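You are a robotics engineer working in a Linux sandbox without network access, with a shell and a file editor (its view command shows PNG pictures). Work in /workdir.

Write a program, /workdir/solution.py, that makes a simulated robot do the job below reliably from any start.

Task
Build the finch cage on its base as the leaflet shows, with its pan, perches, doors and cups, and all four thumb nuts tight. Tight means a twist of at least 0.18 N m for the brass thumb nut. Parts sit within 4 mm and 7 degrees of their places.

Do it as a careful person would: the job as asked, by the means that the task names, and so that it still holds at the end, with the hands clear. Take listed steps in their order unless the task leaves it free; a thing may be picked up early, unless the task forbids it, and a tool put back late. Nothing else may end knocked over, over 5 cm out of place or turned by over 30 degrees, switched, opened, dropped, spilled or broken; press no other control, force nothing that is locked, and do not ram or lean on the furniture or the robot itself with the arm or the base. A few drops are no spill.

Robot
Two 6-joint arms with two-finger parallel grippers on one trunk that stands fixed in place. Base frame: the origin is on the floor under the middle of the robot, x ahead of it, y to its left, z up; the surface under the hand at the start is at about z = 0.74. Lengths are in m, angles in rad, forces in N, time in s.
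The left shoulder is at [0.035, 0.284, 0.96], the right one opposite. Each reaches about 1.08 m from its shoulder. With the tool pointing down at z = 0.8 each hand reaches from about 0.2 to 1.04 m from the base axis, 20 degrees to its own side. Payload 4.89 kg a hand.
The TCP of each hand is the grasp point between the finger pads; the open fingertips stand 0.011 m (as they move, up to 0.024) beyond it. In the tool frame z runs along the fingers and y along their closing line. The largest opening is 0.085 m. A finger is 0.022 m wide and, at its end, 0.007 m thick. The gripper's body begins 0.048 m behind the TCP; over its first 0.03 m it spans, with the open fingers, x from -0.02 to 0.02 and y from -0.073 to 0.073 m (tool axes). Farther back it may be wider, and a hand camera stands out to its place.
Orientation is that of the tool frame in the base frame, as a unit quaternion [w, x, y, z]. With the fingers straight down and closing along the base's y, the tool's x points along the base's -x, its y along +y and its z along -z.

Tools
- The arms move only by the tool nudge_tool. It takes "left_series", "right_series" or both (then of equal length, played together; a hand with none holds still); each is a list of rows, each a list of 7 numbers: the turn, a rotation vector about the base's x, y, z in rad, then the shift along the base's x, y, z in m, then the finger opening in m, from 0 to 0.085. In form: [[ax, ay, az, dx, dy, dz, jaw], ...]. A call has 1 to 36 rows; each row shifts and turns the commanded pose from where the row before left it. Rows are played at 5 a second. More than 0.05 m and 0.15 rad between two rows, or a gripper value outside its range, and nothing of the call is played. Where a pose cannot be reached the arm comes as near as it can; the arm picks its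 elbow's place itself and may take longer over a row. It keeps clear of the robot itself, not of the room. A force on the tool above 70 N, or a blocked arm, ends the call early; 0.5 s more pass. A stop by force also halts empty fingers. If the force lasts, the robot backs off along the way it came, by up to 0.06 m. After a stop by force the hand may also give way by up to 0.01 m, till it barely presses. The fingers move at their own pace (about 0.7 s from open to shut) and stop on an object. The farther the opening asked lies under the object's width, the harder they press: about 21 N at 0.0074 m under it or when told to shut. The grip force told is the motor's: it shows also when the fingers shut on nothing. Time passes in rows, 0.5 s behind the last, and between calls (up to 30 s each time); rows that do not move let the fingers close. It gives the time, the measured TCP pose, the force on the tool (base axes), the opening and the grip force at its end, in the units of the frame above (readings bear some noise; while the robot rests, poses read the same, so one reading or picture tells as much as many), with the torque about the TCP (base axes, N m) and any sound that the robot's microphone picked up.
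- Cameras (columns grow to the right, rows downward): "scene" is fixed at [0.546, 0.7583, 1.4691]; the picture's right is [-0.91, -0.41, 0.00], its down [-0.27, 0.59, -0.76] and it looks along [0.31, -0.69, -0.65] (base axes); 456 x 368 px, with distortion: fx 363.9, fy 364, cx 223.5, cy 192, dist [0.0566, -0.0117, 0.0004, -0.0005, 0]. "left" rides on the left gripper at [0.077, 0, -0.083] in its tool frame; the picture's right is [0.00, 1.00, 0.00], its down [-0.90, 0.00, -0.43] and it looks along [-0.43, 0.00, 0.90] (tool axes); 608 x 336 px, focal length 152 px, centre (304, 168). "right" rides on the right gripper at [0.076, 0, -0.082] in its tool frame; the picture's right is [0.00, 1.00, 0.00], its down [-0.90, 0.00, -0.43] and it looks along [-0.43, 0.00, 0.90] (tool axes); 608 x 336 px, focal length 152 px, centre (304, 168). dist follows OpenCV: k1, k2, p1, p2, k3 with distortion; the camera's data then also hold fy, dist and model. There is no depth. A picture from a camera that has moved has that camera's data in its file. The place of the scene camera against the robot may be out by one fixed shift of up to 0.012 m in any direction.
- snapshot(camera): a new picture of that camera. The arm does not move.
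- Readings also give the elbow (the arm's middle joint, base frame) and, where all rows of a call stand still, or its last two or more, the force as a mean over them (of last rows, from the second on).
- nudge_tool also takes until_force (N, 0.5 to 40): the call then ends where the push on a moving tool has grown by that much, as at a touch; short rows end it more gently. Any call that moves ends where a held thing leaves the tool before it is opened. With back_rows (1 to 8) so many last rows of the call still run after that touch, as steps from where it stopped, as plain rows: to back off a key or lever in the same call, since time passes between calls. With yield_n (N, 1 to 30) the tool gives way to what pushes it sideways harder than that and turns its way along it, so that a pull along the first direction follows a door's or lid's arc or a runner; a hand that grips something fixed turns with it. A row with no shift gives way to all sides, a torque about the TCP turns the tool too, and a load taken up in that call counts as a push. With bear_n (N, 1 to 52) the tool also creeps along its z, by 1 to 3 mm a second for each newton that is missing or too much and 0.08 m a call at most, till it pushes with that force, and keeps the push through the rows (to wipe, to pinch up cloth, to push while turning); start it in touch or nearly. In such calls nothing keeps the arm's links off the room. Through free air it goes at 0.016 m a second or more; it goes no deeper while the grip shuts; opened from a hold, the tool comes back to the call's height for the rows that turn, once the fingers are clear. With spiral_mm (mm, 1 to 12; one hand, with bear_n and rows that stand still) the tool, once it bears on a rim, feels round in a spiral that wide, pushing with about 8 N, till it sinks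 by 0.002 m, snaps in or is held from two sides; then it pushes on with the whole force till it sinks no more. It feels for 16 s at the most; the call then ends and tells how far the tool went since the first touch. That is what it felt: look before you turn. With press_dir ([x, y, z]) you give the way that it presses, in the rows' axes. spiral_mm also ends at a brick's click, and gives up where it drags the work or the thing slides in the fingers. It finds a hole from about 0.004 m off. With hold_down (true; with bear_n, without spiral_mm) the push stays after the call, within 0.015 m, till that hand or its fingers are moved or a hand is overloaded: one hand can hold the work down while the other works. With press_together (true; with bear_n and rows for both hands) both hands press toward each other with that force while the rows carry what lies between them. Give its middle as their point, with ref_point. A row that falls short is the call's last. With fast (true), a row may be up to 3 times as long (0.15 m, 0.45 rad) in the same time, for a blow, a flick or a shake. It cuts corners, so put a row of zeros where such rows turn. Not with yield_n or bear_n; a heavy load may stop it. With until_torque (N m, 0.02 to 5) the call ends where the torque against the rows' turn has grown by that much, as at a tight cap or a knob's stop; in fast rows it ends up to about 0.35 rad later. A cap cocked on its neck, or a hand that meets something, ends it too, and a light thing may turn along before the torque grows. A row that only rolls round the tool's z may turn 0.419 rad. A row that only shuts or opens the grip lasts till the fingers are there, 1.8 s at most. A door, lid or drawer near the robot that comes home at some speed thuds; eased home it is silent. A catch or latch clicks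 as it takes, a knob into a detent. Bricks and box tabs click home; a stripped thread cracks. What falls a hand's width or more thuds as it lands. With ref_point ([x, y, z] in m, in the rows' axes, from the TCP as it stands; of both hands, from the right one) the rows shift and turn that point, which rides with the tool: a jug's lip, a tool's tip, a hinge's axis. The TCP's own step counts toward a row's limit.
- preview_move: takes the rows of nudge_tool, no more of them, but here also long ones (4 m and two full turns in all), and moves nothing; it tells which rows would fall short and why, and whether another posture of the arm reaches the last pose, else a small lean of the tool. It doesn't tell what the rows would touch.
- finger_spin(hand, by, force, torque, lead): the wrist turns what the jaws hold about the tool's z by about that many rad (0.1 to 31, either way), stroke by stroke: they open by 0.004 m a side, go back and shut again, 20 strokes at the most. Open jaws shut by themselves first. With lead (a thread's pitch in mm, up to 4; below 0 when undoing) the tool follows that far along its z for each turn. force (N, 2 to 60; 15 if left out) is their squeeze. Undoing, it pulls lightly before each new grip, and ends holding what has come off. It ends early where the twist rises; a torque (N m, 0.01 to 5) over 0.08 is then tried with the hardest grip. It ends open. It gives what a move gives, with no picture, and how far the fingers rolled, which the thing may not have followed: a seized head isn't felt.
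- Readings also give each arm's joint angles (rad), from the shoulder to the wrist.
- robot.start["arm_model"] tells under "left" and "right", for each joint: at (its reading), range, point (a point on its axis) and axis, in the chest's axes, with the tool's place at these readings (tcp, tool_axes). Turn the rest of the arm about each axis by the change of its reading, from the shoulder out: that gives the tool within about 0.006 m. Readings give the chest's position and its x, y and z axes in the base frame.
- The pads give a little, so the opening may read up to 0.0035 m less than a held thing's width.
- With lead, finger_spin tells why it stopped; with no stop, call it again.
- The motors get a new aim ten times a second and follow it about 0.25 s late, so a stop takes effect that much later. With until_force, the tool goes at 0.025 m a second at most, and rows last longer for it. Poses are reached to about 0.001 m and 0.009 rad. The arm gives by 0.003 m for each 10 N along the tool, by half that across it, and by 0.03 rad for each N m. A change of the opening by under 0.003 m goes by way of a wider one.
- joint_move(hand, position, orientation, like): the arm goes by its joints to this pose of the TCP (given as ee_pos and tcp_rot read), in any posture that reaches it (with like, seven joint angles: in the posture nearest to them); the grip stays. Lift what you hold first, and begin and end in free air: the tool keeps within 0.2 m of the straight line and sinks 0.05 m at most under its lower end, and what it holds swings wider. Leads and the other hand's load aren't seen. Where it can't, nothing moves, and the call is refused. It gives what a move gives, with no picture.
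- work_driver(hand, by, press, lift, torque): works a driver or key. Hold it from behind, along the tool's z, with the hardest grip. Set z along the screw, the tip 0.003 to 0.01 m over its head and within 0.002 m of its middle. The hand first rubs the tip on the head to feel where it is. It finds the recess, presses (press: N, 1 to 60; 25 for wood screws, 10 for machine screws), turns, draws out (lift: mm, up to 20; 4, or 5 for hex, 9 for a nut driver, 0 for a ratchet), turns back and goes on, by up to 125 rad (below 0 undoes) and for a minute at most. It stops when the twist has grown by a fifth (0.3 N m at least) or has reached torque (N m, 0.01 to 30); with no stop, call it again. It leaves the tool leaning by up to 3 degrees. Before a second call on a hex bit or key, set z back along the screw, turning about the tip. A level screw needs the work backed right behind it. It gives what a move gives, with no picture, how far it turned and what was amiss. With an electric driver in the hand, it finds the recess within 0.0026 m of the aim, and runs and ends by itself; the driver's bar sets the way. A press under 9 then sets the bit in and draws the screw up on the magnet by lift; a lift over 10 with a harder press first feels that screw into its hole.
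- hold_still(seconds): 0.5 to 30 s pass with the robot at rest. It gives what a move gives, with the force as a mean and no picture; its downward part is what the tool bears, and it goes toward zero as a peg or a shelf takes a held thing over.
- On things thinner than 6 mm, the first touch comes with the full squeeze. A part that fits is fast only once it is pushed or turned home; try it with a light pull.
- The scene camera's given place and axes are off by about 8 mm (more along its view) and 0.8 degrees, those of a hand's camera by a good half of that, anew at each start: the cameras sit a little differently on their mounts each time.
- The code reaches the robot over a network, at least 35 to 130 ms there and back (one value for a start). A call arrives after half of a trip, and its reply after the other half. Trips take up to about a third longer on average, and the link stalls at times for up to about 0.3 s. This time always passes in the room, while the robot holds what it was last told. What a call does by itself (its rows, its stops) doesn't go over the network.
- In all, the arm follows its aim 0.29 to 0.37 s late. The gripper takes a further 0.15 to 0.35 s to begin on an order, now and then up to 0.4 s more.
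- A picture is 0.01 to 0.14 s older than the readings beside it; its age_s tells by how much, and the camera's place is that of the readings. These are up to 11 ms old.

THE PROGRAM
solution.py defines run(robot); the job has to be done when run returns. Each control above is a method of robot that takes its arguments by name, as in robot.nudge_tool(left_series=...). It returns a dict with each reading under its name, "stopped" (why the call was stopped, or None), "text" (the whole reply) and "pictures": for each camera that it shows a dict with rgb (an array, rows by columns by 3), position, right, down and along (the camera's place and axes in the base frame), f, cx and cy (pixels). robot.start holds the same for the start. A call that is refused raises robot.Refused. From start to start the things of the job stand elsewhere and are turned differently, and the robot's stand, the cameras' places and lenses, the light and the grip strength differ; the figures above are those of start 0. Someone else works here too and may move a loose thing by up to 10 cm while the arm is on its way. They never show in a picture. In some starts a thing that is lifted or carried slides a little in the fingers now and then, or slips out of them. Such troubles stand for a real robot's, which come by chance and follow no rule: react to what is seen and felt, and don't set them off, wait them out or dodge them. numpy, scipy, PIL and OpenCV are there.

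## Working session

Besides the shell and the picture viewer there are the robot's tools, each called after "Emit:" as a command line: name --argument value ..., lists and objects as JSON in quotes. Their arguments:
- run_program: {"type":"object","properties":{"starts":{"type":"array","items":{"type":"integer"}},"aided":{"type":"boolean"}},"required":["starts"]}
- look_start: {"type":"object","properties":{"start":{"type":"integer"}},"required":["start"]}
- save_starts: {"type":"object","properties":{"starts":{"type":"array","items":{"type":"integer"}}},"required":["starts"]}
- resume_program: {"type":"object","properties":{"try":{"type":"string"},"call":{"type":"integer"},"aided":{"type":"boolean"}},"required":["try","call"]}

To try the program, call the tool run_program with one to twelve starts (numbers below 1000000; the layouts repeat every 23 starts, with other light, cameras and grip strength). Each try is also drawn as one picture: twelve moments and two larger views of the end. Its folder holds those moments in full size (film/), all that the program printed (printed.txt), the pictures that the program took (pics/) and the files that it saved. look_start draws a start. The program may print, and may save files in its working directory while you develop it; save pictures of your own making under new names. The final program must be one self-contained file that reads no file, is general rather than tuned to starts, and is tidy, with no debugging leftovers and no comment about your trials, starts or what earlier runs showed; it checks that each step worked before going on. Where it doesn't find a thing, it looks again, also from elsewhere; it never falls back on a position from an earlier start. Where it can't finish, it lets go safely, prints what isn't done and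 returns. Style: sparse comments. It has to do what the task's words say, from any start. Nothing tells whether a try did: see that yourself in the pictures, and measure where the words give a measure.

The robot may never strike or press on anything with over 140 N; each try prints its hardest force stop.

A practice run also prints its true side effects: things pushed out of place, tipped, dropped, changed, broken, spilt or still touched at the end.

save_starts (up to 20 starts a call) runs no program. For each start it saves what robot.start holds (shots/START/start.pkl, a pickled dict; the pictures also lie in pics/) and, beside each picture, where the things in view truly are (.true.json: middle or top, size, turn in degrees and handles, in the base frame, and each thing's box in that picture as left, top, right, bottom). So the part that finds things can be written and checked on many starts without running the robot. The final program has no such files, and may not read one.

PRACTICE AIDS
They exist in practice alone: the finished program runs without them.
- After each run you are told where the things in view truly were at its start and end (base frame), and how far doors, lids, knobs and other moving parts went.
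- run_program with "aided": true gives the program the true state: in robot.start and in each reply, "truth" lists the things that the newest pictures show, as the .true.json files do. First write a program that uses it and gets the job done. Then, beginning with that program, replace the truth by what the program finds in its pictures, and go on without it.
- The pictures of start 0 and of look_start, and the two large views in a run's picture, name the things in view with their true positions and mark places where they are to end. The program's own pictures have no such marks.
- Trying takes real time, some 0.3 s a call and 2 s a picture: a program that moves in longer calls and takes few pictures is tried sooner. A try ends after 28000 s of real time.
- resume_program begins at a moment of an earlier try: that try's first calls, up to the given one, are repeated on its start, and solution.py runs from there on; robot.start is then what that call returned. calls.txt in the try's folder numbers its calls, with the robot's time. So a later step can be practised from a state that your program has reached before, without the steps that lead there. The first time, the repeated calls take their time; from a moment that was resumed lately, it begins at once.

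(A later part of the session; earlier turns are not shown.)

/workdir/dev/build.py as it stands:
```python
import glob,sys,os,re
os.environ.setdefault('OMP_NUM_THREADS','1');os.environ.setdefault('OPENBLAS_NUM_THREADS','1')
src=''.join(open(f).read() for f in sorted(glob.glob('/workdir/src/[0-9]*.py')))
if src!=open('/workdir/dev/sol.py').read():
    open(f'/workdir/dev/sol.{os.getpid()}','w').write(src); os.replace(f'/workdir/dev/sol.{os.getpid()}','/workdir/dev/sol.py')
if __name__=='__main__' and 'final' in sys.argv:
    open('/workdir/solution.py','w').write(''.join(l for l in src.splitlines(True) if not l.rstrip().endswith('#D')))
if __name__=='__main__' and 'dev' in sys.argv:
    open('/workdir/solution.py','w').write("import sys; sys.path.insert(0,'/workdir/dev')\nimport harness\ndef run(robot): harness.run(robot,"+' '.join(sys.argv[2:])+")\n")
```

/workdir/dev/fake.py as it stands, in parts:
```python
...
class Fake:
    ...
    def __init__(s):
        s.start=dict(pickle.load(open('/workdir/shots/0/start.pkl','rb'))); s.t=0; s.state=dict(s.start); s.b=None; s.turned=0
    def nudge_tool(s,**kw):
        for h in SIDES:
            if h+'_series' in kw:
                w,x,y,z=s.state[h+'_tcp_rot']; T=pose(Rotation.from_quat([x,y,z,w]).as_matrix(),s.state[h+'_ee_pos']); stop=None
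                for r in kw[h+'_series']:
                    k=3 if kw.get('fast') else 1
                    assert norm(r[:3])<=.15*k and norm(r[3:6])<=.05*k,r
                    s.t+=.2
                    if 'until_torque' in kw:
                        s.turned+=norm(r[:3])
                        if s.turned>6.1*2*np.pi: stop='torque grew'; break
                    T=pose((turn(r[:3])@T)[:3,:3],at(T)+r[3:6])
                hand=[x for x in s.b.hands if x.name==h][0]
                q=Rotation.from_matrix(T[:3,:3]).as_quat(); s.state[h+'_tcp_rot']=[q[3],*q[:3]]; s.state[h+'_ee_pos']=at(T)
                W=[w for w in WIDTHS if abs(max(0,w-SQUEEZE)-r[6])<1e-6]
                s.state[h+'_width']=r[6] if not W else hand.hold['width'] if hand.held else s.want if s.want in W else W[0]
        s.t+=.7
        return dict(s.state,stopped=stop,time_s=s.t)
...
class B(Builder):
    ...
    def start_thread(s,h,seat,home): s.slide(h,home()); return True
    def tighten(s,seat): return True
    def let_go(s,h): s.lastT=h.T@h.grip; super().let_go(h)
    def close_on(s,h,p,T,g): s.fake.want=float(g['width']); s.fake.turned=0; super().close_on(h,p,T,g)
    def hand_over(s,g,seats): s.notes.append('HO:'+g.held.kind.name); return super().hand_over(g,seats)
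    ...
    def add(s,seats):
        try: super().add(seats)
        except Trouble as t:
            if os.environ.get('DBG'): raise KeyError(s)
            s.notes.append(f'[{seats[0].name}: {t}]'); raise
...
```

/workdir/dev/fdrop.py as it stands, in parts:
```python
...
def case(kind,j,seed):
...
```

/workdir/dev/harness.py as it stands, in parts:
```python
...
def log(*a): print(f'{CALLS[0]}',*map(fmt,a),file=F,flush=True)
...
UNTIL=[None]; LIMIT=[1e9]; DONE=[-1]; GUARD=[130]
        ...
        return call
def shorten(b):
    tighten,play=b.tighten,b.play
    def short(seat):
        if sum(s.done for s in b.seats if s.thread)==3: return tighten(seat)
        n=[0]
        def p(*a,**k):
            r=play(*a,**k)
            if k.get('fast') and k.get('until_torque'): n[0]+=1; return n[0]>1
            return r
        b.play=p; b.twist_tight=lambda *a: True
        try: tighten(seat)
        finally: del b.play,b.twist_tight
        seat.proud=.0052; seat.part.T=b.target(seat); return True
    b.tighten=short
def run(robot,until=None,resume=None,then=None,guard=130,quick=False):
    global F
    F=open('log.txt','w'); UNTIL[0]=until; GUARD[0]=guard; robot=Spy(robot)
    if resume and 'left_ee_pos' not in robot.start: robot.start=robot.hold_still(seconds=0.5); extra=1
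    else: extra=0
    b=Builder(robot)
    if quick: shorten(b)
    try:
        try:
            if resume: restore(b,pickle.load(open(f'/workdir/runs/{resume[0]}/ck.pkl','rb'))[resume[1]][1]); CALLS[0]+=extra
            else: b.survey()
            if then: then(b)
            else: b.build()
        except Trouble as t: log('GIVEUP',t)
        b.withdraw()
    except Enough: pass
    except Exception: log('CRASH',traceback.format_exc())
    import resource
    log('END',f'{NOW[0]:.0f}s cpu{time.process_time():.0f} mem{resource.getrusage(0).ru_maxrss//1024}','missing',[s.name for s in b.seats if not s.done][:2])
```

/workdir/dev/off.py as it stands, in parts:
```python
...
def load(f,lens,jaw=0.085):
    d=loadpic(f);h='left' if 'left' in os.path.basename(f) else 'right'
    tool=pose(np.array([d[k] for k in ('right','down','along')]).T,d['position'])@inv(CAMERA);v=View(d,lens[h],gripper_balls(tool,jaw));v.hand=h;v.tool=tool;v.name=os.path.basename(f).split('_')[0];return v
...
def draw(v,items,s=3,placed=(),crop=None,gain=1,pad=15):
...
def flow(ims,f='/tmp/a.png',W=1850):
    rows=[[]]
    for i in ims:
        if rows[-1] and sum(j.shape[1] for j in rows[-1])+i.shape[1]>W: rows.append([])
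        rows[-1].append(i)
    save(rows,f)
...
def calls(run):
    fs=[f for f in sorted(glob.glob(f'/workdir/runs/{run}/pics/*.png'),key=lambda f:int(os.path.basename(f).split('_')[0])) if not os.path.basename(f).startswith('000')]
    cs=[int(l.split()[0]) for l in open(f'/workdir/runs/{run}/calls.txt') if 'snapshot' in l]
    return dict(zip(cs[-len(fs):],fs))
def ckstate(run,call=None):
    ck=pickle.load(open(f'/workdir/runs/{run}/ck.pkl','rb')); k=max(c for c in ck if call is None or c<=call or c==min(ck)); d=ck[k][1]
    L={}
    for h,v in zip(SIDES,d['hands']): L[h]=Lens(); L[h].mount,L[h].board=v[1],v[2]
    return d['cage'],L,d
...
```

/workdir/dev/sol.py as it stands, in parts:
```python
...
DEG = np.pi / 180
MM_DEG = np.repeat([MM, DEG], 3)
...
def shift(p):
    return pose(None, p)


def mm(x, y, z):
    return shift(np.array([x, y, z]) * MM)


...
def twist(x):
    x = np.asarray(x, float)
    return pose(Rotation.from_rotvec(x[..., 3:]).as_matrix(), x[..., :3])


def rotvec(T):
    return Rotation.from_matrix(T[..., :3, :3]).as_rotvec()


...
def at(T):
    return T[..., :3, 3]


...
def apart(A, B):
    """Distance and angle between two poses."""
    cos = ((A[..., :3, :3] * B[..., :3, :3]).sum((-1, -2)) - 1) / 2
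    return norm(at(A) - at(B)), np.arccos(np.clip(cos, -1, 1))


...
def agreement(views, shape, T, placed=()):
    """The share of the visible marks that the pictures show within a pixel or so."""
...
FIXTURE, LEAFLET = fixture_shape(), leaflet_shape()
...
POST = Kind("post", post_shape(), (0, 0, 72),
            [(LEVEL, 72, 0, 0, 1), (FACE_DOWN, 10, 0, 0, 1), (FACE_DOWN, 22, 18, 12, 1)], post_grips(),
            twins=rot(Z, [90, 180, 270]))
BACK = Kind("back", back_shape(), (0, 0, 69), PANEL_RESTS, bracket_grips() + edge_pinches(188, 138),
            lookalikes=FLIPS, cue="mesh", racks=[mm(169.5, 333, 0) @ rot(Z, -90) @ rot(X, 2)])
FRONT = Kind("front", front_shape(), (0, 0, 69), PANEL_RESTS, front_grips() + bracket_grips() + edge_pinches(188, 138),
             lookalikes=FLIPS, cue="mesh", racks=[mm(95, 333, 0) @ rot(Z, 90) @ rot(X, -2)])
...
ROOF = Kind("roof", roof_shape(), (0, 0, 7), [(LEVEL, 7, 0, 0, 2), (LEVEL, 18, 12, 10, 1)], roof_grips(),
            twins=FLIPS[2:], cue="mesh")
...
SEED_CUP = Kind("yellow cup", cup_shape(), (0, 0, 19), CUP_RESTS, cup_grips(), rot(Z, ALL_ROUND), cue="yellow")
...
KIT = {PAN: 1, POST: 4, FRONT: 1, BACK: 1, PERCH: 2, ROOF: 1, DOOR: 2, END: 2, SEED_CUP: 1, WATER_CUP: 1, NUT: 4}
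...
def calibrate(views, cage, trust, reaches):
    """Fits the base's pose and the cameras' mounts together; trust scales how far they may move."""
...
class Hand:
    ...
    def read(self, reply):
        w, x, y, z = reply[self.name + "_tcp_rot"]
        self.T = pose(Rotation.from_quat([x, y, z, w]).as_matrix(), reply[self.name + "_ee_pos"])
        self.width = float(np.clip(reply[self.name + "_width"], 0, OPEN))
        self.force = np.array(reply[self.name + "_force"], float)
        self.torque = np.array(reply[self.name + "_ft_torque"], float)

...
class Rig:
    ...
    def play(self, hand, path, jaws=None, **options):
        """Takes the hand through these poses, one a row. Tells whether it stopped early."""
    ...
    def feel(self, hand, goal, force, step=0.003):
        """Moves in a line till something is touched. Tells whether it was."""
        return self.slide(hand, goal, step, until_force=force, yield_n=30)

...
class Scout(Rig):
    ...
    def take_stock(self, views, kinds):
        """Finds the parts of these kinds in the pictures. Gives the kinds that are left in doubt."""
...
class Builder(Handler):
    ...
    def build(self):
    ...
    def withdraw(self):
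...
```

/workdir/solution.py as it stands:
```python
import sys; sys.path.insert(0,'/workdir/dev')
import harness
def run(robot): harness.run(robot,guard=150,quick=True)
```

```bash
cd /workdir/dev; python3 - <<'E'
s=open('fake.py').read()
s=s.replace("s.b=None; s.turned=0","s.b=None; s.turned=0; s.want=None").replace("else s.want if s.want in W else W[0]","else s.want if s.want in W and len(kw[h+'_series'])==1 else r[6]")
open('fake.py','w').write(s)
E
python3 - <<'E'
from fdrop import *
import sys
for seed in (0,1):
  harness.F=open('/dev/null','w')
  b,g,p,xy=case(SEED_CUP,1,seed)
  harness.F=sys.stdout; harness.QUIET=False
  for a in range(2):
    try: b.add(list(g)); break
    except Trouble as e: print(e,[f.name for f in traceback.extract_tb(e.__traceback__)]); 
  harness.QUIET=True
E
cat /tmp/stockB.txt; tail -1 /tmp/stockA.txt
```

```text
3   mv 7s l 13  [57.9 363.7 80.8] e [0.0 0.0 0.0] 0.00 F [-0.2 -0.2 0.0] w60.0 
4   mv 10s l 11  [30.7 336.0 92.9] e [0.0 -0.0 -0.0] 0.00 F [-0.2 -0.2 0.0] w60.0 
4 pick yellow cup left 9.74 at[9.5 0.0 3.5] z[-1.0 0.0 0.3] skew0 open43 world z[0.1 -1.0 -0.3] x[0.0 -0.3 1.0]
5   mv 16s l 25  [18.7 394.7 47.5] e [0.0 0.0 0.0] 0.00 F [-0.2 -0.2 0.0] w42.6 
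6   mv 19s l 11 uf4 [25.3 346.9 34.5] e [0.0 -0.0 -0.0] 0.00 F [-0.2 -0.2 0.0] w42.6 
7   mv 19s l 1  [25.3 346.9 34.5] e [0.0 0.0 0.0] 0.00 F [-0.2 -0.2 0.0] w28.6 
8   mv 21s l 5  [25.3 346.9 74.5] e [0.0 0.0 0.0] 0.00 F [-0.2 -0.2 0.0] w28.6 
8 gripforce 0.00
9   mv 26s l 22  [-199.5 -78.4 61.4] e [-0.0 -0.0 -0.0] 0.00 F [-0.2 -0.2 0.0] w28.6 
11   mv 40s l 60 uf3 [-199.6 -78.4 -238.6] e [0.0 0.0 -0.0] 0.00 F [-0.2 -0.2 0.0] w28.6 
12   mv 41s l 1  [-199.6 -78.4 -238.6] e [0.0 0.0 0.0] 0.00 F [-0.2 -0.2 0.0] w39.6 
13   mv 42s l 5  [-224.8 -70.1 -196.2] e [0.0 -0.0 0.0] 0.00 F [-0.2 -0.2 0.0] w39.6 
the yellow cup could not be passed on ['<module>', 'add', 'add', 'hand_over', 'hand_over']
14   mv 44s r 3  [-290.4 -329.3 308.7] e [0.0 -0.0 0.0] 0.00 F [0.1 0.4 0.3] w85.0 
the left hand has no free way ['<module>', 'add', 'add', 'pick_up', 'locate', 'look', 'park', 'go']
17   mv 7s l 12  [68.7 422.3 80.8] e [-0.0 -0.0 -0.0] 0.00 F [-0.2 -0.2 0.0] w60.0 
18   mv 12s l 21  [-8.8 432.3 64.2] e [-0.0 0.0 0.0] 0.00 F [-0.2 -0.2 0.0] w60.0 
18 pick yellow cup left 9.84 at[9.5 0.0 3.5] z[-1.0 0.0 0.3] skew0 open43 world z[0.4 -0.9 -0.3] x[0.1 -0.2 1.0]
19   mv 16s l 16  [15.5 449.5 47.5] e [0.0 -0.0 0.0] 0.00 F [-0.2 -0.2 0.0] w42.6 
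20   mv 18s l 10 uf4 [33.8 404.8 34.5] e [0.0 -0.0 -0.0] 0.00 F [-0.2 -0.2 0.0] w42.6 
21   mv 19s l 1  [33.8 404.8 34.5] e [0.0 0.0 0.0] 0.00 F [-0.2 -0.2 0.0] w28.6 
22   mv 21s l 5  [33.8 404.8 74.5] e [0.0 0.0 0.0] 0.00 F [-0.2 -0.2 0.0] w28.6 
23   mv 26s l 20  [-220.6 58.7 64.7] e [-0.0 0.0 0.0] 0.00 F [-0.2 -0.2 0.0] w28.6 
25   mv 39s l 60 uf3 [-220.7 58.6 -235.3] e [0.0 0.0 -0.0] 0.00 F [-0.2 -0.2 0.0] w28.6 
26   mv 40s l 1  [-220.7 58.6 -235.3] e [0.0 0.0 0.0] 0.00 F [-0.2 -0.2 0.0] w39.6 
27   mv 42s l 5  [-249.2 67.4 -195.2] e [-0.0 0.0 -0.0] 0.00 F [-0.2 -0.2 0.0] w39.6 
the yellow cup could not be passed on ['<module>', 'add', 'add', 'hand_over', 'hand_over']
28   mv 46s l 19  [-239.7 480.6 308.6] e [0.0 -0.0 -0.0] 0.00 F [-0.2 -0.2 0.0] w39.6 
no hand can get at the yellow cup ['<module>', 'add', 'add', 'pick_up']
Traceback (most recent call last):
  File "/workdir/dev/stock.py", line 12, in <module>
    n=int(run.split('start')[1])%23; V,C=prep(run,26); b=Builder(R0); b.cage=C; b.unseen=[]; t=time.time(); b.take_stock(V); out=[]
                                                                                                            ~~~~~~~~~~~~^^^
TypeError: Scout.take_stock() missing 1 required positional argument: 'kinds'
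007_start22 44s [-0.25  0.45 -1.12] [ 0.13 -0.15  1.74] ['door off 7 t56/60']
```

```bash
cd /workdir/dev; python3 - <<'E'
s=open('fake.py').read()
s=s.replace("    def tighten(s,seat): return True\n","    def tighten(s,seat): return True\n    def feel(s,h,goal,*a): return super().feel(h,shift(-.038*Z)@h.T if apart(goal,h.T)[0]>.29 else goal,*a)\n")
open('fake.py','w').write(s)
s=open('stock.py').read().replace('b.take_stock(V)','b.take_stock(V,KIT)'); open('stock.py','w').write(s)
s=open('harness.py').read()
s=s.replace("def shorten(b):","def shorten(b,quick):").replace("if sum(s.done for s in b.seats if s.thread)==3:","if quick==1 and sum(s.done for s in b.seats if s.thread)==3:")
s=s.replace("def run(robot,until=None,resume=None,then=None,guard=130,quick=False):",'''def butter(b,names):
    # practice only: opens the fingers during a carry, to exercise the recovery
    names=list(names); play=b.play; r=np.random.default_rng(len(os.getcwd())+int(os.getcwd().split('start')[-1]))
    def p(h,path,jaws=None,**k):
        n=[n for n in names if h.held and n in h.held.kind.name and not h.other.held and not k and jaws is not None and len(path)>6]
        if not n or getattr(h.held,'dropped',0): return play(h,path,jaws,**k)
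        names.remove(n[0]); h.held.dropped=1; i=int(r.uniform(.15,.6)*len(path)); j=h.jaw; LIMIT[0]+=80
        log('DROP',n[0],i,len(path)); play(h,path[:i+2],[j]*i+[h.width+.012]*2)
        return play(h,[h.T],j)
    b.play=p
def onward(b):
    for step in list(b.steps):
        b.steps=[step]
        try: b.build()
        except (Trouble,Enough) as t:
            log('GIVEUP',t); LIMIT[0]=CALLS[0]+GUARD[0]
            if step[0].kind in (POST,BACK,FRONT,ROOF) or UNTIL[0] and UNTIL[0] in step[0].name: raise
            b.withdraw()
def run(robot,until=None,resume=None,then=None,guard=130,quick=False,drops=None):''')
s=s.replace("    if quick: shorten(b)\n","    if quick: shorten(b,quick)\n    if drops: butter(b,drops[int(os.getcwd().split('start')[-1])].split()); then=then or onward\n")
open('harness.py','w').write(s)
E
(python3 stock.py 016_start{0,2,6,8} 017_start{10,11,12,15} 018_start{16,19,20} > /tmp/stockB.txt 2>&1 &) ; timeout 400 python3 fdrop.py 4 door end pan cup
```

```text
yellow cup 0 4/4 cpu3 h0 h0 h0 h0
yellow cup 1 4/4 cpu45 h1 h1 h1 h1
blue cup 0 3/4 cpu3 h0 h0 2@[53,-149]:nohandcange h0 h0
blue cup 1 4/4 cpu25 h1 h1 h1 h1
door 0 4/4 cpu6 h0 h2 h2 h0
door 1 4/4 cpu5 h1 h1 h1 h1
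door 2 3/4 cpu4 0@[-56,173]:nohandcange h0 h1 h1 h1
end 0 4/4 cpu5 h1 h1 h1 h1
end 1 4/4 cpu3 h0 h0 h1 h0
end 2 4/4 cpu14 h1 h1 h1 h1
pan 0 4/4 cpu4 h0 h0 h0 h0
```

```bash
cd /workdir/dev
python3 build.py dev "guard=150,quick=2,drops={34:'door nut nut nut yellow blue',25:'post post end perch roof blue',36:'pan perch door door nut yellow',38:'post front end perch nut blue'}"; cat ../solution.py; (sleep 500; python3 fake.py $(seq 0 22) > /tmp/fake_all.txt 2>&1) > /dev/null 2>&1 &
```

```text
import sys; sys.path.insert(0,'/workdir/dev')
import harness
def run(robot): harness.run(robot,guard=150,quick=2,drops={34:'door nut nut nut yellow blue',25:'post post end perch roof blue',36:'pan perch door door nut yellow',38:'post front end perch nut blue'})
```

Emit:
run_program --starts '[34,25,36,38]' --aided true

```text
start 34: the program ran to its end; ended at 1252 s after 590 calls; force stops 0; side effects: none; picture: runs/023_start34/film.png
truly, at the start (base frame, m): zinc sand pan middle [0.695, 0.0, 0.763], turned -90.0 degrees; grooved post middle [0.865, 0.225, 0.824], turned -90.0 degrees; grooved post middle [0.865, -0.225, 0.824], turned -90.0 degrees; grooved post middle [0.865, 0.287, 0.824], turned -90.0 degrees; grooved post middle [0.865, -0.287, 0.824], turned -90.0 degrees; cage front middle [0.953, 0.333, 0.821], turned -90.0 degrees; cage back middle [1.021, 0.333, 0.821], turned 90.0 degrees; ringed cage end middle [0.806, 0.42, 0.776], turned -119.0 degrees; yellow seed cup middle [0.882, 0.381, 0.771], turned -156.0 degrees; sliding mesh door middle [0.641, 0.152, 0.763], turned 139.0 degrees; wooden perch middle [0.704, -0.265, 0.769], turned 0.0 degrees; ringed cage end middle [0.697, -0.432, 0.768], turned -164.0 degrees; blue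 water cup middle [0.854, -0.435, 0.771], turned -162.0 degrees; sliding mesh door middle [0.658, 0.302, 0.763], turned 83.0 degrees; wooden perch middle [0.769, -0.265, 0.769], turned 0.0 degrees; cage roof middle [1.041, -0.36, 0.776], turned -29.0 degrees
truly, at the end (base frame, m): zinc sand pan middle [0.828, 0.001, 0.769], turned -90.0 degrees; grooved post middle [0.925, 0.1, 0.854], turned -180.0 degrees; grooved post middle [0.924, -0.1, 0.854], turned 0.0 degrees; grooved post middle [0.794, 0.1, 0.854], turned -90.0 degrees; grooved post middle [0.794, -0.1, 0.854], turned -89.0 degrees; cage front middle [0.795, 0.001, 0.855], turned -90.0 degrees; cage back middle [0.918, 0.001, 0.855], turned 90.0 degrees; ringed cage end middle [0.859, 0.124, 0.855], turned 180.0 degrees; yellow seed cup middle [0.86, 0.127, 0.86], turned 123.0 degrees; sliding mesh door middle [0.779, 0.046, 0.822], turned -90.0 degrees; wooden perch middle [0.857, 0.046, 0.883], turned 90.0 degrees; ringed cage end middle [0.859, -0.123, 0.855], turned 0.0 degrees; blue water cup middle [0.86, -0.127, 0.86], turned -73.0 degrees; sliding mesh door middle [0.78, -0.043, 0.822], turned -90.0 degrees; wooden perch middle [0.858, -0.044, 0.883], turned -90.0 degrees; cage roof middle [0.86, 0.0, 0.95], turned -90.0 degrees
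Trying again: the door slipped out of the fingers.
Trying again: the thumb nut slipped out of the fingers.

start 25: the program ran to its end; ended at 1718 s after 838 calls; force stops 0; side effects: none; picture: runs/023_start25/film.png
truly, at the start (base frame, m): zinc sand pan middle [0.695, -0.05, 0.763], turned -90.0 degrees; grooved post middle [0.865, 0.175, 0.824], turned -90.0 degrees; grooved post middle [0.865, -0.275, 0.824], turned -90.0 degrees; grooved post middle [0.865, 0.237, 0.824], turned -90.0 degrees; grooved post middle [0.865, -0.337, 0.824], turned -90.0 degrees; cage front middle [0.953, 0.283, 0.821], turned -90.0 degrees; cage back middle [1.021, 0.283, 0.821], turned 90.0 degrees; ringed cage end middle [0.73, 0.342, 0.82], turned -180.0 degrees; yellow seed cup middle [1.071, 0.281, 0.771], turned 76.0 degrees; sliding mesh door middle [0.733, 0.204, 0.763], turned -132.0 degrees; wooden perch middle [0.704, -0.315, 0.769], turned 0.0 degrees; ringed cage end middle [0.778, -0.568, 0.758], turned -4.0 degrees; blue water cup middle [0.875, -0.215, 0.771], turned -131.0 degrees; sliding mesh door middle [0.779, 0.389, 0.757], turned 10.0 degrees; wooden perch middle [0.769, -0.315, 0.769], turned 0.0 degrees; cage roof middle [1.062, -0.44, 0.776], turned -141.0 degrees
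truly, at the end (base frame, m): zinc sand pan middle [0.829, -0.05, 0.769], turned -90.0 degrees; grooved post middle [0.926, -0.15, 0.854], turned 179.0 degrees; grooved post middle [0.796, -0.15, 0.854], turned -88.0 degrees; grooved post middle [0.938, 0.05, 0.854], turned -90.0 degrees; grooved post middle [0.796, 0.049, 0.854], turned -90.0 degrees; cage front middle [0.797, -0.051, 0.855], turned -90.0 degrees; cage back middle [0.92, -0.05, 0.855], turned 90.0 degrees; ringed cage end middle [0.862, 0.073, 0.855], turned 180.0 degrees; yellow seed cup middle [0.862, 0.077, 0.86], turned -10.0 degrees; sliding mesh door middle [0.782, -0.006, 0.821], turned -90.0 degrees; wooden perch middle [0.859, -0.006, 0.883], turned 90.0 degrees; ringed cage end middle [0.862, -0.173, 0.855], turned 0.0 degrees; blue water cup middle [0.862, -0.176, 0.86], turned -135.0 degrees; sliding mesh door middle [0.782, -0.096, 0.821], turned -90.0 degrees; wooden perch middle [0.859, -0.096, 0.883], turned -90.0 degrees; cage roof middle [0.861, -0.05, 0.95], turned -90.0 degrees
Trying again: the post slipped out of the fingers.
Trying again: the fingers did not get hold of the post.
Trying again: the post slipped out of the fingers.
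Trying again: the post is no longer where it was.
Trying again: the end slipped out of the fingers.
Trying again: the perch slipped out of the fingers.
Trying again: the roof slipped out of the fingers.
Trying again: the thumb nut is no longer where it was.

start 36: the program ran to its end; ended at 822 s after 393 calls; force stops 0; side effects: none; picture: runs/023_start36/film.png
truly, at the start (base frame, m): zinc sand pan middle [0.745, 0.0, 0.763], turned -90.0 degrees; grooved post middle [0.915, 0.225, 0.824], turned -90.0 degrees; grooved post middle [0.915, -0.225, 0.824], turned -90.0 degrees; grooved post middle [0.915, 0.287, 0.824], turned -90.0 degrees; grooved post middle [0.915, -0.287, 0.824], turned -90.0 degrees; cage front middle [1.003, 0.333, 0.821], turned -90.0 degrees; cage back middle [1.071, 0.333, 0.821], turned 90.0 degrees; ringed cage end middle [0.754, 0.355, 0.77], turned -80.0 degrees; yellow seed cup middle [0.801, 0.456, 0.759], turned -91.0 degrees; sliding mesh door middle [0.71, 0.124, 0.763], turned 173.0 degrees; wooden perch middle [0.754, -0.265, 0.769], turned 0.0 degrees; ringed cage end middle [0.711, -0.441, 0.774], turned 29.0 degrees; blue water cup middle [0.928, -0.435, 0.771], turned -166.0 degrees; sliding mesh door middle [0.841, 0.197, 0.762], turned 167.0 degrees; wooden perch middle [0.819, -0.265, 0.769], turned 0.0 degrees; cage roof middle [1.105, -0.372, 0.776], turned 55.0 degrees
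truly, at the end (base frame, m): zinc sand pan middle [0.745, 0.0, 0.763], turned -90.0 degrees; grooved post middle [0.915, 0.225, 0.824], turned -87.0 degrees; grooved post middle [0.915, -0.225, 0.824], turned -90.0 degrees; grooved post middle [0.914, 0.287, 0.824], turned -92.0 degrees; grooved post middle [0.915, -0.287, 0.824], turned -90.0 degrees; cage front middle [1.003, 0.333, 0.821], turned -90.0 degrees; cage back middle [1.071, 0.333, 0.821], turned 90.0 degrees; ringed cage end middle [0.761, 0.371, 0.77], turned -92.0 degrees; yellow seed cup middle [0.801, 0.456, 0.759], turned -91.0 degrees; sliding mesh door middle [0.71, 0.124, 0.763], turned 173.0 degrees; wooden perch middle [0.754, -0.265, 0.769], turned 0.0 degrees; ringed cage end middle [0.711, -0.441, 0.774], turned 29.0 degrees; blue water cup middle [0.928, -0.435, 0.771], turned -166.0 degrees; sliding mesh door middle [0.841, 0.197, 0.762], turned 167.0 degrees; wooden perch middle [0.819, -0.265, 0.769], turned 0.0 degrees; cage roof middle [1.105, -0.372, 0.776], turned 55.0 degrees
Trying again: the pan is no longer where it was.
Trying again: the pan is no longer where it was.
Trying again: no hand can get at the pan.
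Trying again: no hand can get at the pan.
Trying again: no hand can get at the pan.
Trying again: the fingers did not get hold of the post.

start 38: the program ran to its end; ended at 623 s after 290 calls; force stops 0; side effects: none; picture: runs/023_start38/film.png
truly, at the start (base frame, m): zinc sand pan middle [0.695, 0.05, 0.763], turned -90.0 degrees; grooved post middle [0.865, 0.275, 0.824], turned -90.0 degrees; grooved post middle [0.865, -0.175, 0.824], turned -90.0 degrees; grooved post middle [0.865, 0.337, 0.824], turned -90.0 degrees; grooved post middle [0.865, -0.237, 0.824], turned -90.0 degrees; cage front middle [0.953, 0.383, 0.821], turned -90.0 degrees; cage back middle [1.021, 0.383, 0.821], turned 90.0 degrees; ringed cage end middle [0.669, 0.257, 0.772], turned -137.0 degrees; yellow seed cup middle [0.855, 0.48, 0.771], turned -150.0 degrees; sliding mesh door middle [0.732, 0.259, 0.763], turned 89.0 degrees; wooden perch middle [0.704, -0.215, 0.769], turned 0.0 degrees; ringed cage end middle [0.726, -0.463, 0.758], turned -2.0 degrees; blue water cup middle [0.863, -0.419, 0.759], turned -64.0 degrees; sliding mesh door middle [0.809, 0.261, 0.76], turned -100.0 degrees; wooden perch middle [0.769, -0.215, 0.769], turned 0.0 degrees; cage roof middle [1.062, -0.326, 0.776], turned -16.0 degrees
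truly, at the end (base frame, m): zinc sand pan middle [0.829, 0.049, 0.769], turned -90.0 degrees; grooved post middle [0.958, 0.177, 0.77], turned 1.0 degrees; grooved post middle [0.925, -0.049, 0.854], turned 0.0 degrees; grooved post middle [0.924, 0.15, 0.854], turned -90.0 degrees; grooved post middle [0.795, -0.05, 0.854], turned -90.0 degrees; cage front middle [0.96, 0.383, 0.821], turned -90.0 degrees; cage back middle [1.021, 0.383, 0.821], turned 90.0 degrees; ringed cage end middle [0.669, 0.257, 0.772], turned -137.0 degrees; yellow seed cup middle [0.855, 0.48, 0.771], turned -150.0 degrees; sliding mesh door middle [0.732, 0.259, 0.763], turned 89.0 degrees; wooden perch middle [0.704, -0.215, 0.769], turned 0.0 degrees; ringed cage end middle [0.726, -0.463, 0.758], turned -2.0 degrees; blue water cup middle [0.863, -0.419, 0.759], turned -64.0 degrees; sliding mesh door middle [0.809, 0.261, 0.76], turned -100.0 degrees; wooden perch middle [0.769, -0.215, 0.769], turned 0.0 degrees; cage roof middle [1.062, -0.326, 0.776], turned -16.0 degrees
Trying again: the post slipped out of the fingers.
Trying again: the fingers did not get hold of the post.
Trying again: no hand can get at the post.
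Trying again: no hand can get at the post.
Trying again: no hand can get at the post.
Trying again: no hand can get at the post.
Trying again: no hand can get at the post.
Trying again: no hand can get at the post.
Trying again: no hand can get at the post.
Trying again: no hand can get at the post.
```

```bash
cd /workdir/dev; cat /tmp/stockB.txt; cat /tmp/fake_all.txt | cut -c1-220; grep -v ' mv ' ../runs/023_start36/log.txt | cut -c1-170 | head -60
```

```text
016_start0 49s [-0.24  0.   -0.77] [-0.04 -0.28  1.32] ['NO thumb nut']
016_start2 50s [-0.43  0.27 -0.87] [ 0.15 -0.2   1.19] ['door off 20 t100/42']
016_start6 44s [ 0.48 -0.06 -0.26] [ 0.1  -0.35  0.8 ] []
016_start8 44s [-0.33  0.26 -0.98] [-0.14 -0.28  1.12] ['door off 9 t93/60']
017_start10 41s [ 0.21 -0.33 -0.69] [ 0.19 -0.21  0.93] ['door off 30 t9/90']
017_start11 53s [-0.2   0.49 -0.57] [ 0.18 -0.24  2.02] []
017_start12 37s [ 0.16 -0.78 -0.43] [ 0.04 -0.43  0.71] []
017_start15 91s [ 0.99 -1.03 -0.48] [ 0.16 -0.51  0.87] []
018_start16 54s [ 0.15 -0.25 -0.26] [ 0.3  -0.39  0.9 ] []
018_start19 42s [-0.08 -0.22 -0.68] [-0.01 -0.26  1.73] []
018_start20 50s [-0.07  0.5  -1.2 ] [ 0.29 -0.13  1.31] []
0 cpu14 sim774 HO:door [front right thumb nut: unknown]x8 FAILED thumb nut
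1 cpu19 sim872 HO:end HO:doorx2
2 cpu18 sim834 HO:doorx2
3 cpu15 sim798 HO:doorx2
4 cpu18 sim813 HO:doorx2
5 cpu23 sim783 HO:doorx2
6 cpu21 sim794 HO:doorx2
7 cpu24 sim810 HO:doorx2
8 cpu30 sim808 HO:doorx2
9 cpu35 sim864 HO:doorx2
10 cpu28 sim795 HO:door
11 cpu29 sim786 HO:doorx2
12 cpu29 sim799 HO:doorx2
13 cpu25 sim833 HO:doorx2
14 cpu26 sim811 HO:doorx2
15 cpu28 sim788 HO:doorx2
16 cpu28 sim802 HO:doorx2
17 cpu22 sim786 HO:doorx2
18 cpu26 sim838 HO:doorx2
19 cpu24 sim853 HO:endx2 HO:doorx2
20 cpu20 sim843 HO:doorx2
21 cpu25 sim823 HO:doorx2
22 cpu22 sim798 HO:doorx2
6 base 0.66 [908.3 5.6 751.5]
52 cage [910.1 0.4 751.1] [0.1 -0.2 1.5] 0.61
52 stock pan 0.59[-165,1,11]t0E[0,1,-1] 0.44[168,-397,11]t0E[333,-396,-1]
52 stock post 0.64[4,-287,72]t0E[0,0,-1] 0.64[4,-225,72]t0E[0,0,-1] 0.58[22,286,72]t0E[16,-1,-1] 0.51[14,231,72]t0E[9,7,-1] 0.49[225,-441,-2]t90E[221,-153,-75]
52 stock front 0.43[176,-382,2]t87E[84,-715,-70] 0.42[193,328,69]t6E[102,-5,-1]
52 stock back 0.50[184,331,74]t3E[16,-2,3] 0.42[114,329,60]t2E[-41,-3,-9]
52 stock perch 0.70[-156,-264,17]t1E[0,1,-1] 0.57[-91,-265,17]t0E[0,0,-1]
52 stock roof 0.81[195,-372,7]t0E[1,0,-1] 0.43[372,-410,40]t24E[185,-37,31]
52 stock door 0.49[-200,124,20]t90E[0,0,-1] 0.41[-55,194,23]t72E[14,0,3] 0.38[-57,209,3]t91E[12,13,2]
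52 stock end 0.68[-215,-449,35]t90E[0,1,-2] 0.38[154,337,41]t99E[323,-17,40] 0.37[264,-368,22]t72E[453,73,-21]
52 stock yellow cup 0.57[-93,454,7]t0E[15,-2,-1] 0.42[-98,473,0]t53E[11,18,-8]
52 stock blue cup 0.66[18,-435,19]t0E[0,0,-1] 0.54[32,-448,7]t49E[15,-12,-13]
52 stock thumb nut 0.79[-224,-246,9]t0 0.54[-217,224,5]t0 0.46[-17,278,9]t0 0.32[-87,486,0]t58 0.31[-74,458,1]t116
98 stock front 0.60[109,331,73]t4E[18,-2,3] 0.30[-165,348,10]t78E[-259,15,-63]
98 stock door 0.46[-185,123,22]t87E[15,-1,1] 0.45[-47,193,17]t77E[21,-1,-3] 0.29[31,-42,25]t76E[106,-239,21]
98 stock end 0.68[-215,-449,35]t90E[0,1,-2] 0.54[190,-428,28]t50E[377,21,-13] 0.47[264,-339,27]t84E[452,103,-15]
98 stock thumb nut 0.81[-224,-246,9]t0 0.47[-218,223,5]t0 0.38[-51,154,17]t116 0.37[-7,282,8]t11 0.35[-31,152,9]t0
98 == pan 172s cpu72 21:33
103 track pan 0.22[-163,-3,11]t0E[2,-3,-1]
103 near 0.51[-158,13,28]t5E[7,13,16] 0.42[-134,141,21]t14E[30,142,9]
107 track pan 0.57[-159,15,27]t5E[6,15,15]
107 near 0.54[-158,7,11]t0E[7,7,0] 0.38[-159,73,23]t8E[6,73,12]
107 pick pan left 0.53 at[-21.4 0.0 28.6] z[0.3 0.0 -1.0] skew0 open38 world z[0.2 0.0 -1.0] x[-1.0 -0.0 -0.2]
109 confirm 0.57 True 0.25[-159,15,27]t5E[6,15,15]
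109 TROUBLE the pan is no longer where it was
109 == pan 214s cpu76 21:34
113 track pan 0.56[-159,14,26]t5E[6,14,14]
113 near 0.61[-158,-13,14]t5E[7,-13,3] 0.46[-35,4,41]t5E[130,4,30]
113 pick pan right 0.69 at[-21.4 0.0 28.6] z[0.3 0.0 -1.0] skew0 open38 world z[0.2 0.0 -1.0] x[1.0 -0.0 0.2]
116 confirm 0.56 True 0.24[-159,14,26]t5E[6,14,14]
116 TROUBLE the pan is no longer where it was
116 == pan 233s cpu77 21:34
121 track pan 0.38[-159,11,26]t4E[6,11,15]
121 near 0.45[-31,-7,39]t6E[134,-7,27] 0.42[-139,-13,12]t4E[26,-13,1]
126 track pan 0.48[-32,-5,36]t4E[133,-4,25]
126 near 0.48[-14,-5,32]t5E[151,-4,20]
133 track pan -
133 near 0.43[-29,-6,30]t4E[136,-5,18] 0.38[-151,17,42]t4E[14,18,30]
138 track pan 0.45[-31,-7,27]t6E[134,-7,15]
138 near 0.46[-35,8,38]t7E[130,8,26]
184 tour 0.64[-164,0,11]t0E[1,1,-1] 0.52[187,-370,7]t6E[353,-369,-4] 0.51[232,321,11]t0E[396,321,-1] 0.39[310,-637,30]t20E[476,-636,18]
189 track pan 0.24[-163,-3,11]t0E[2,-3,-1]
189 near 0.48[-173,15,11]t0E[-8,16,0] 0.44[-287,13,7]t5E[-122,13,-5]
193 track pan 0.53[-172,13,12]t0E[-7,14,0]
193 near 0.56[-175,9,11]t0E[-10,9,-1] 0.42[-175,65,11]t0E[-10,65,-1]
198 track pan 0.50[190,-369,5]t6E[356,-368,-7]
198 near 0.48[220,-364,8]t8E[386,-363,-3] 0.46[182,-367,22]t16E[348,-367,10]
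203 track pan 0.50[239,322,11]t0E[404,322,-1]
203 near 0.56[252,345,11]t0E[417,346,-1] 0.55[245,290,11]t0E[410,291,-1]
207 track pan 0.37[245,344,11]t0E[410,345,-1]
207 near 0.53[220,304,31]t13E[385,305,19] 0.48[224,344,17]t12E[389,344,5]
211 track pan 0.39[223,302,32]t12E[387,303,21]
211 near 0.52[179,343,11]t0E[344,344,-1] 0.51[289,330,18]t13E[454,331,7]
215 track pan 0.21[-163,-3,11]t0E[2,-3,-1]
215 near 0.48[-151,-9,11]t0E[14,-9,0] 0.41[-132,140,19]t13E[33,141,7]
220 track pan 0.17[-153,-9,11]t0E[12,-9,0]
220 near 0.81[-166,0,11]t1E[-1,0,-1] 0.49[-166,50,11]t0E[-1,50,-1]
225 track pan 0.21[-167,0,11]t1E[-2,0,-1]
225 near 0.45[-160,13,28]t4E[6,13,16] 0.44[-287,115,10]t5E[-122,115,-1]
230 track pan 0.48[190,-369,6]t7E[356,-369,-6]
```

```bash
cd /workdir/dev; python3 - <<'E'
from off import *
run='023_start36'; c=calls(run); C,L,d=ckstate(run,0)
V=[load(c[k],L) for k in c if k<=52]
def rep(C):
    print(at(C)*1e3,[(h,(at(L[h].mount)*1e3).round(1),(rotvec(L[h].mount)/DEG).round(2),round(agreement([v for v in V if v.hand==h],FIXTURE,C),2)) for h in L])
rep(C); print(len(V),[(v.f,v.centre) for v in V[:2]])
print([(v.hand[0],round(agreement([v],FIXTURE,C),2)) for v in V])
flow([draw(v,[(FIXTURE,C)],s=1.5) for v in V[2:8]])
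for r in sorted(glob.glob('../runs/0*/ck.pkl')):
    try: C,L,d=ckstate(r.split('/')[2],0)
    except Exception as e: continue
    print(r.split('/')[2],*[np.r_[at(L[h].mount)*1e3,rotvec(L[h].mount)/DEG].round(1) for h in L])
E
```

```text
[910.06   0.35 751.09] [('left', array([-3.4,  2.9,  1.4]), array([-0.75,  0.64,  0.32]), np.float64(0.41)), ('right', array([-2.6,  4.6,  0.3]), array([ 0.36, -0.37,  0.23]), np.float64(0.8))]
26 [(151.6, array([303.5, 167.5])), (151.6, array([303.5, 167.5]))]
[('l', np.float64(0.46)), ('r', np.float64(0.82)), ('l', np.float64(0.47)), ('r', np.float64(0.79)), ('l', np.float64(0.5)), ('l', np.float64(0.43)), ('l', np.float64(0.31)), ('l', np.float64(0.45)), ('l', np.float64(0.39)), ('l', np.float64(0.15)), ('l', np.float64(0.01)), ('l', np.float64(0.13)), ('l', np.float64(0.37)), ('l', np.float64(0.43)), ('l', np.float64(0.1)), ('r', np.float64(0.78)), ('r', np.float64(0.86)), ('r', np.float64(0.81)), ('r', np.float64(0.84)), ('r', np.float64(0.74)), ('r', np.float64(0.82)), ('r', np.float64(0.28)), ('r', np.float64(0.23)), ('r', np.float64(0.74)), ('r', np.float64(0.82)), ('r', np.float64(0.32))]
015_start23 [-1.5  2.  -2.9  0.1  0.2  0.5] [-4.7  0.5 -0.7 -0.3  0.5  0. ]
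016_start0 [-0.6 -2.3 -2.5 -0.4 -0.2  0.2] [ -0.9   2.4 -12.6  -0.2  -0.2  -0. ]
016_start2 [ -0.3   0.5 -10.9   0.    0.   -0.3] [-2.3  0.3  5.7  0.3  0.2 -0.1]
016_start6 [ 2.4  5.2  1.7  0.1  0.2 -0.1] [-0.7  0.7 -4.4  0.2  0.   0.1]
016_start8 [-1.9 -1.1  4.3 -0.2 -0.4 -0.3] [ 2.2  3.2 -5.8 -0.1  0.6 -0.5]
017_start10 [-1.7 -0.2  4.7  0.1 -0.1 -0.1] [ 6.7  3.6  4.4 -0.2  0.3 -0. ]
017_start11 [ 6.1 -3.5  4.5  0.1  0.2 -0.3] [-4.7 -1.6 -3.4  0.1 -0.   0. ]
017_start12 [-2.4  2.2 -7.3  0.2 -0.3  0.1] [-3.5  0.  -7.  -0.3  0.1  0.2]
017_start15 [ 5.9 -2.2 -2.1 -0.1  0.2  0.4] [-2.9  1.2 -5.1  0.1  0.1  0.7]
018_start12 [-2.5  2.1 -7.2  0.2 -0.2  0. ] [-3.5 -0.1 -6.6 -0.3  0.2  0.1]
018_start16 [ 1.2 -2.8 10.8 -0.3  0.  -0.5] [-2.6  2.2 -2.  -0.   0.  -0.3]
018_start19 [ 3.4  0.3  2.2 -0.2 -0.2  0. ] [-0.6 -3.3 -2.2  0.2 -0.2 -0.5]
018_start20 [ 2.6 -0.6 -1.2  0.1  0.2 -0.2] [-3.   1.3 -5.7 -0.   0.3  0.1]
019_start12 [-2.5  2.1 -7.2  0.2 -0.2  0. ] [-3.5 -0.1 -6.6 -0.3  0.2  0.1]
020_start12 [-2.5  2.1 -7.2  0.2 -0.2  0. ] [-3.5 -0.1 -6.6 -0.3  0.2  0.1]
021_start12 [-2.5  2.1 -7.2  0.2 -0.2  0. ] [-3.5 -0.1 -6.6 -0.3  0.2  0.1]
022_start10 [-1.8 -0.2  4.8  0.1 -0.1 -0.1] [ 6.7  3.4  4.6 -0.2  0.3 -0. ]
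022_start18 [-3.  -4.5 -3.   0.1  0.1 -0.3] [ 1.4 -3.1  2.6  0.1  0.2  0.1]
022_start20 [ 2.4 -0.7 -1.2  0.   0.2 -0.2] [-3.   1.2 -5.7 -0.   0.3  0. ]
022_start8 [-2.1 -0.8  4.1 -0.2 -0.4 -0.3] [ 2.1  3.5 -5.8 -0.1  0.7 -0.6]
023_start25 [ 1.2  4.1 -0.3  0.5  0.2 -0. ] [-0.3  5.  -3.7 -0.3 -0.2  0.1]
023_start34 [ 2.4 -2.5 -5.2 -0.   0.  -0.2] [ 1.   4.4 -2.1  0.1 -0.2 -0.1]
023_start36 [-3.4  2.9  1.4 -0.7  0.6  0.3] [-2.6  4.6  0.3  0.4 -0.4  0.2]
023_start38 [-3.  -3.6  4.2  0.3  0.2 -0.6] [ 1.4 -3.9  2.9  0.   0.3 -0.6]
```

View /tmp/a.png

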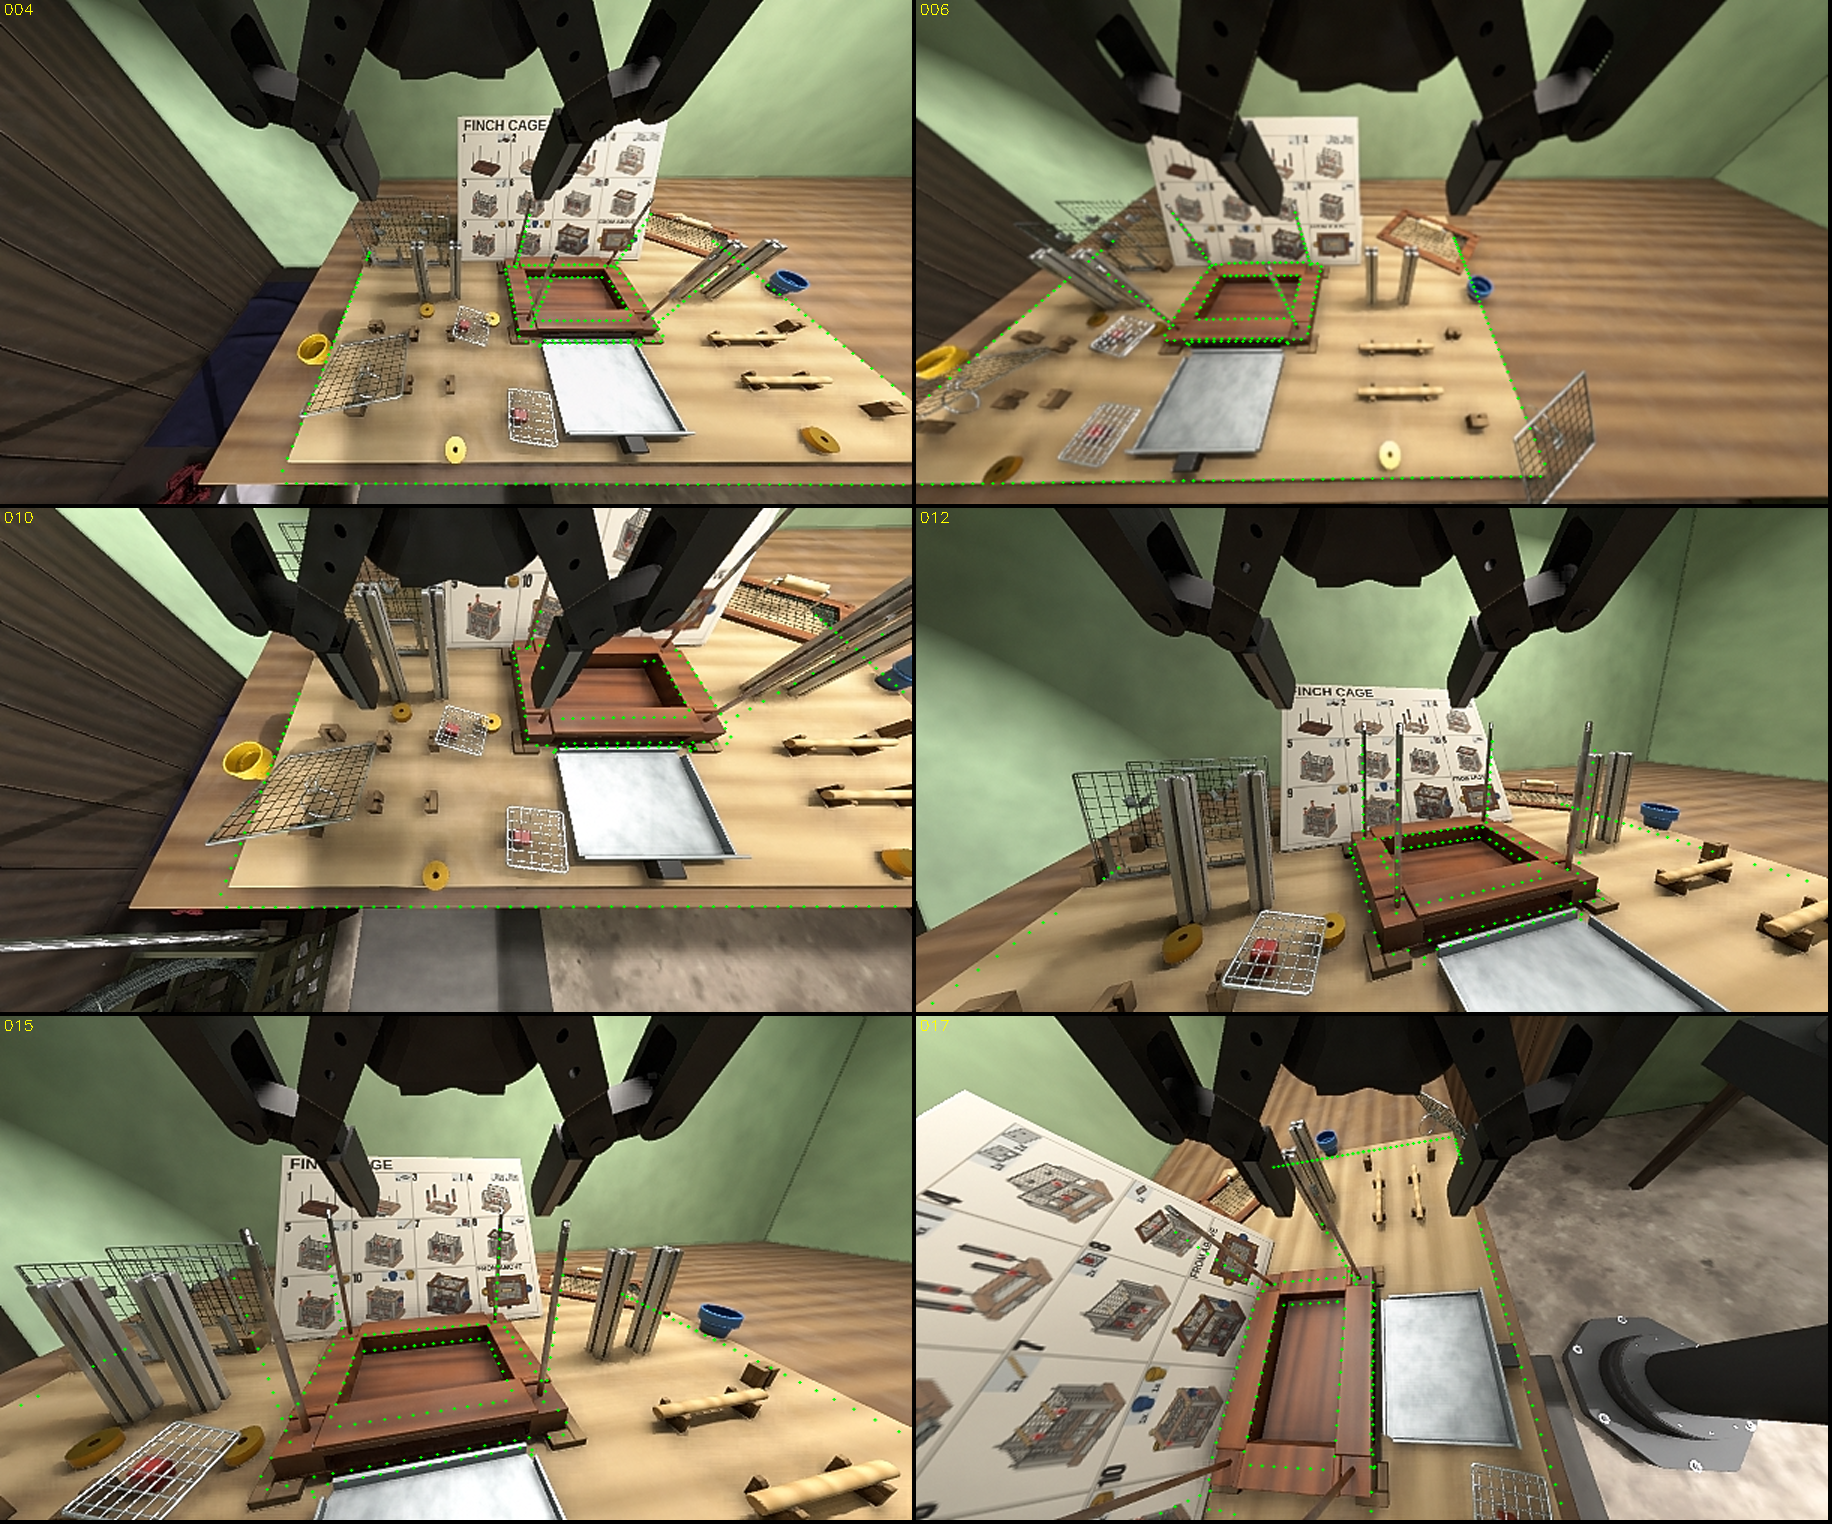

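```bash
cd /workdir/dev; python3 - <<'E'
from off import *
for run in ('023_start36','016_start0','023_start38'):
  c=calls(run); C,L,d=ckstate(run,0)
  V=[load(c[k],L) for k in c if k<=52]
  r=np.random.default_rng(0)
  for h in L:
    own=[v for v in V if v.hand==h]; out=[]; t=time.time()
    for k in range(12):
        L[h].mount=twist(r.normal(size=6)*[5,5,8,.4,.4,.4]*MM_DEG*(k>0))
        c2=calibrate(own,C@mm(*r.normal(0,3,2),0),1,(10,7,5,3,2)); out.append((agreement(own,FIXTURE,c2),L[h].mount,c2))
    s,M,c2=max(out,key=lambda o:o[0])
    print(run,h,f'{time.time()-t:.0f}s',np.array([o[0] for o in out]),np.r_[at(M)*1e3,rotvec(M)/DEG].round(1),at(c2)*1e3)
E
```

```text
023_start36 left 5s [0.83 0.83 0.83 0.83 0.83 0.39 0.42 0.83 0.49 0.51 0.83 0.83] [-0.8 -6.3 -7.2 -0.   0.4  0.2] [911.4   -0.59 751.97]
023_start36 right 8s [0.8  0.8  0.8  0.8  0.8  0.51 0.8  0.8  0.8  0.8  0.8  0.8 ] [-2.6  4.4  0.5  0.4 -0.4  0.2] [910.2    0.48 750.75]
016_start0 left 7s [0.79 0.79 0.79 0.79 0.79 0.79 0.79 0.79 0.79 0.79 0.79 0.79] [-0.9 -1.8 -3.  -0.4 -0.2  0.3] [909.27  -0.3  751.83]
016_start0 right 5s [0.82 0.82 0.82 0.78 0.82 0.83 0.83 0.83 0.82 0.82 0.83 0.82] [ -1.    1.9 -12.   -0.2  -0.3   0. ] [910.25   0.21 750.42]
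023_start38 left 9s [0.84 0.84 0.84 0.84 0.84 0.84 0.56 0.84 0.84 0.84 0.84 0.84] [-3.  -3.3  3.9  0.3  0.1 -0.5] [859.88  49.23 752.4 ]
023_start38 right 7s [0.82 0.82 0.82 0.82 0.82 0.52 0.82 0.82 0.82 0.82 0.82 0.82] [ 1.7 -4.3  3.3  0.1  0.3 -0.6] [860.15  49.86 750.94]
```

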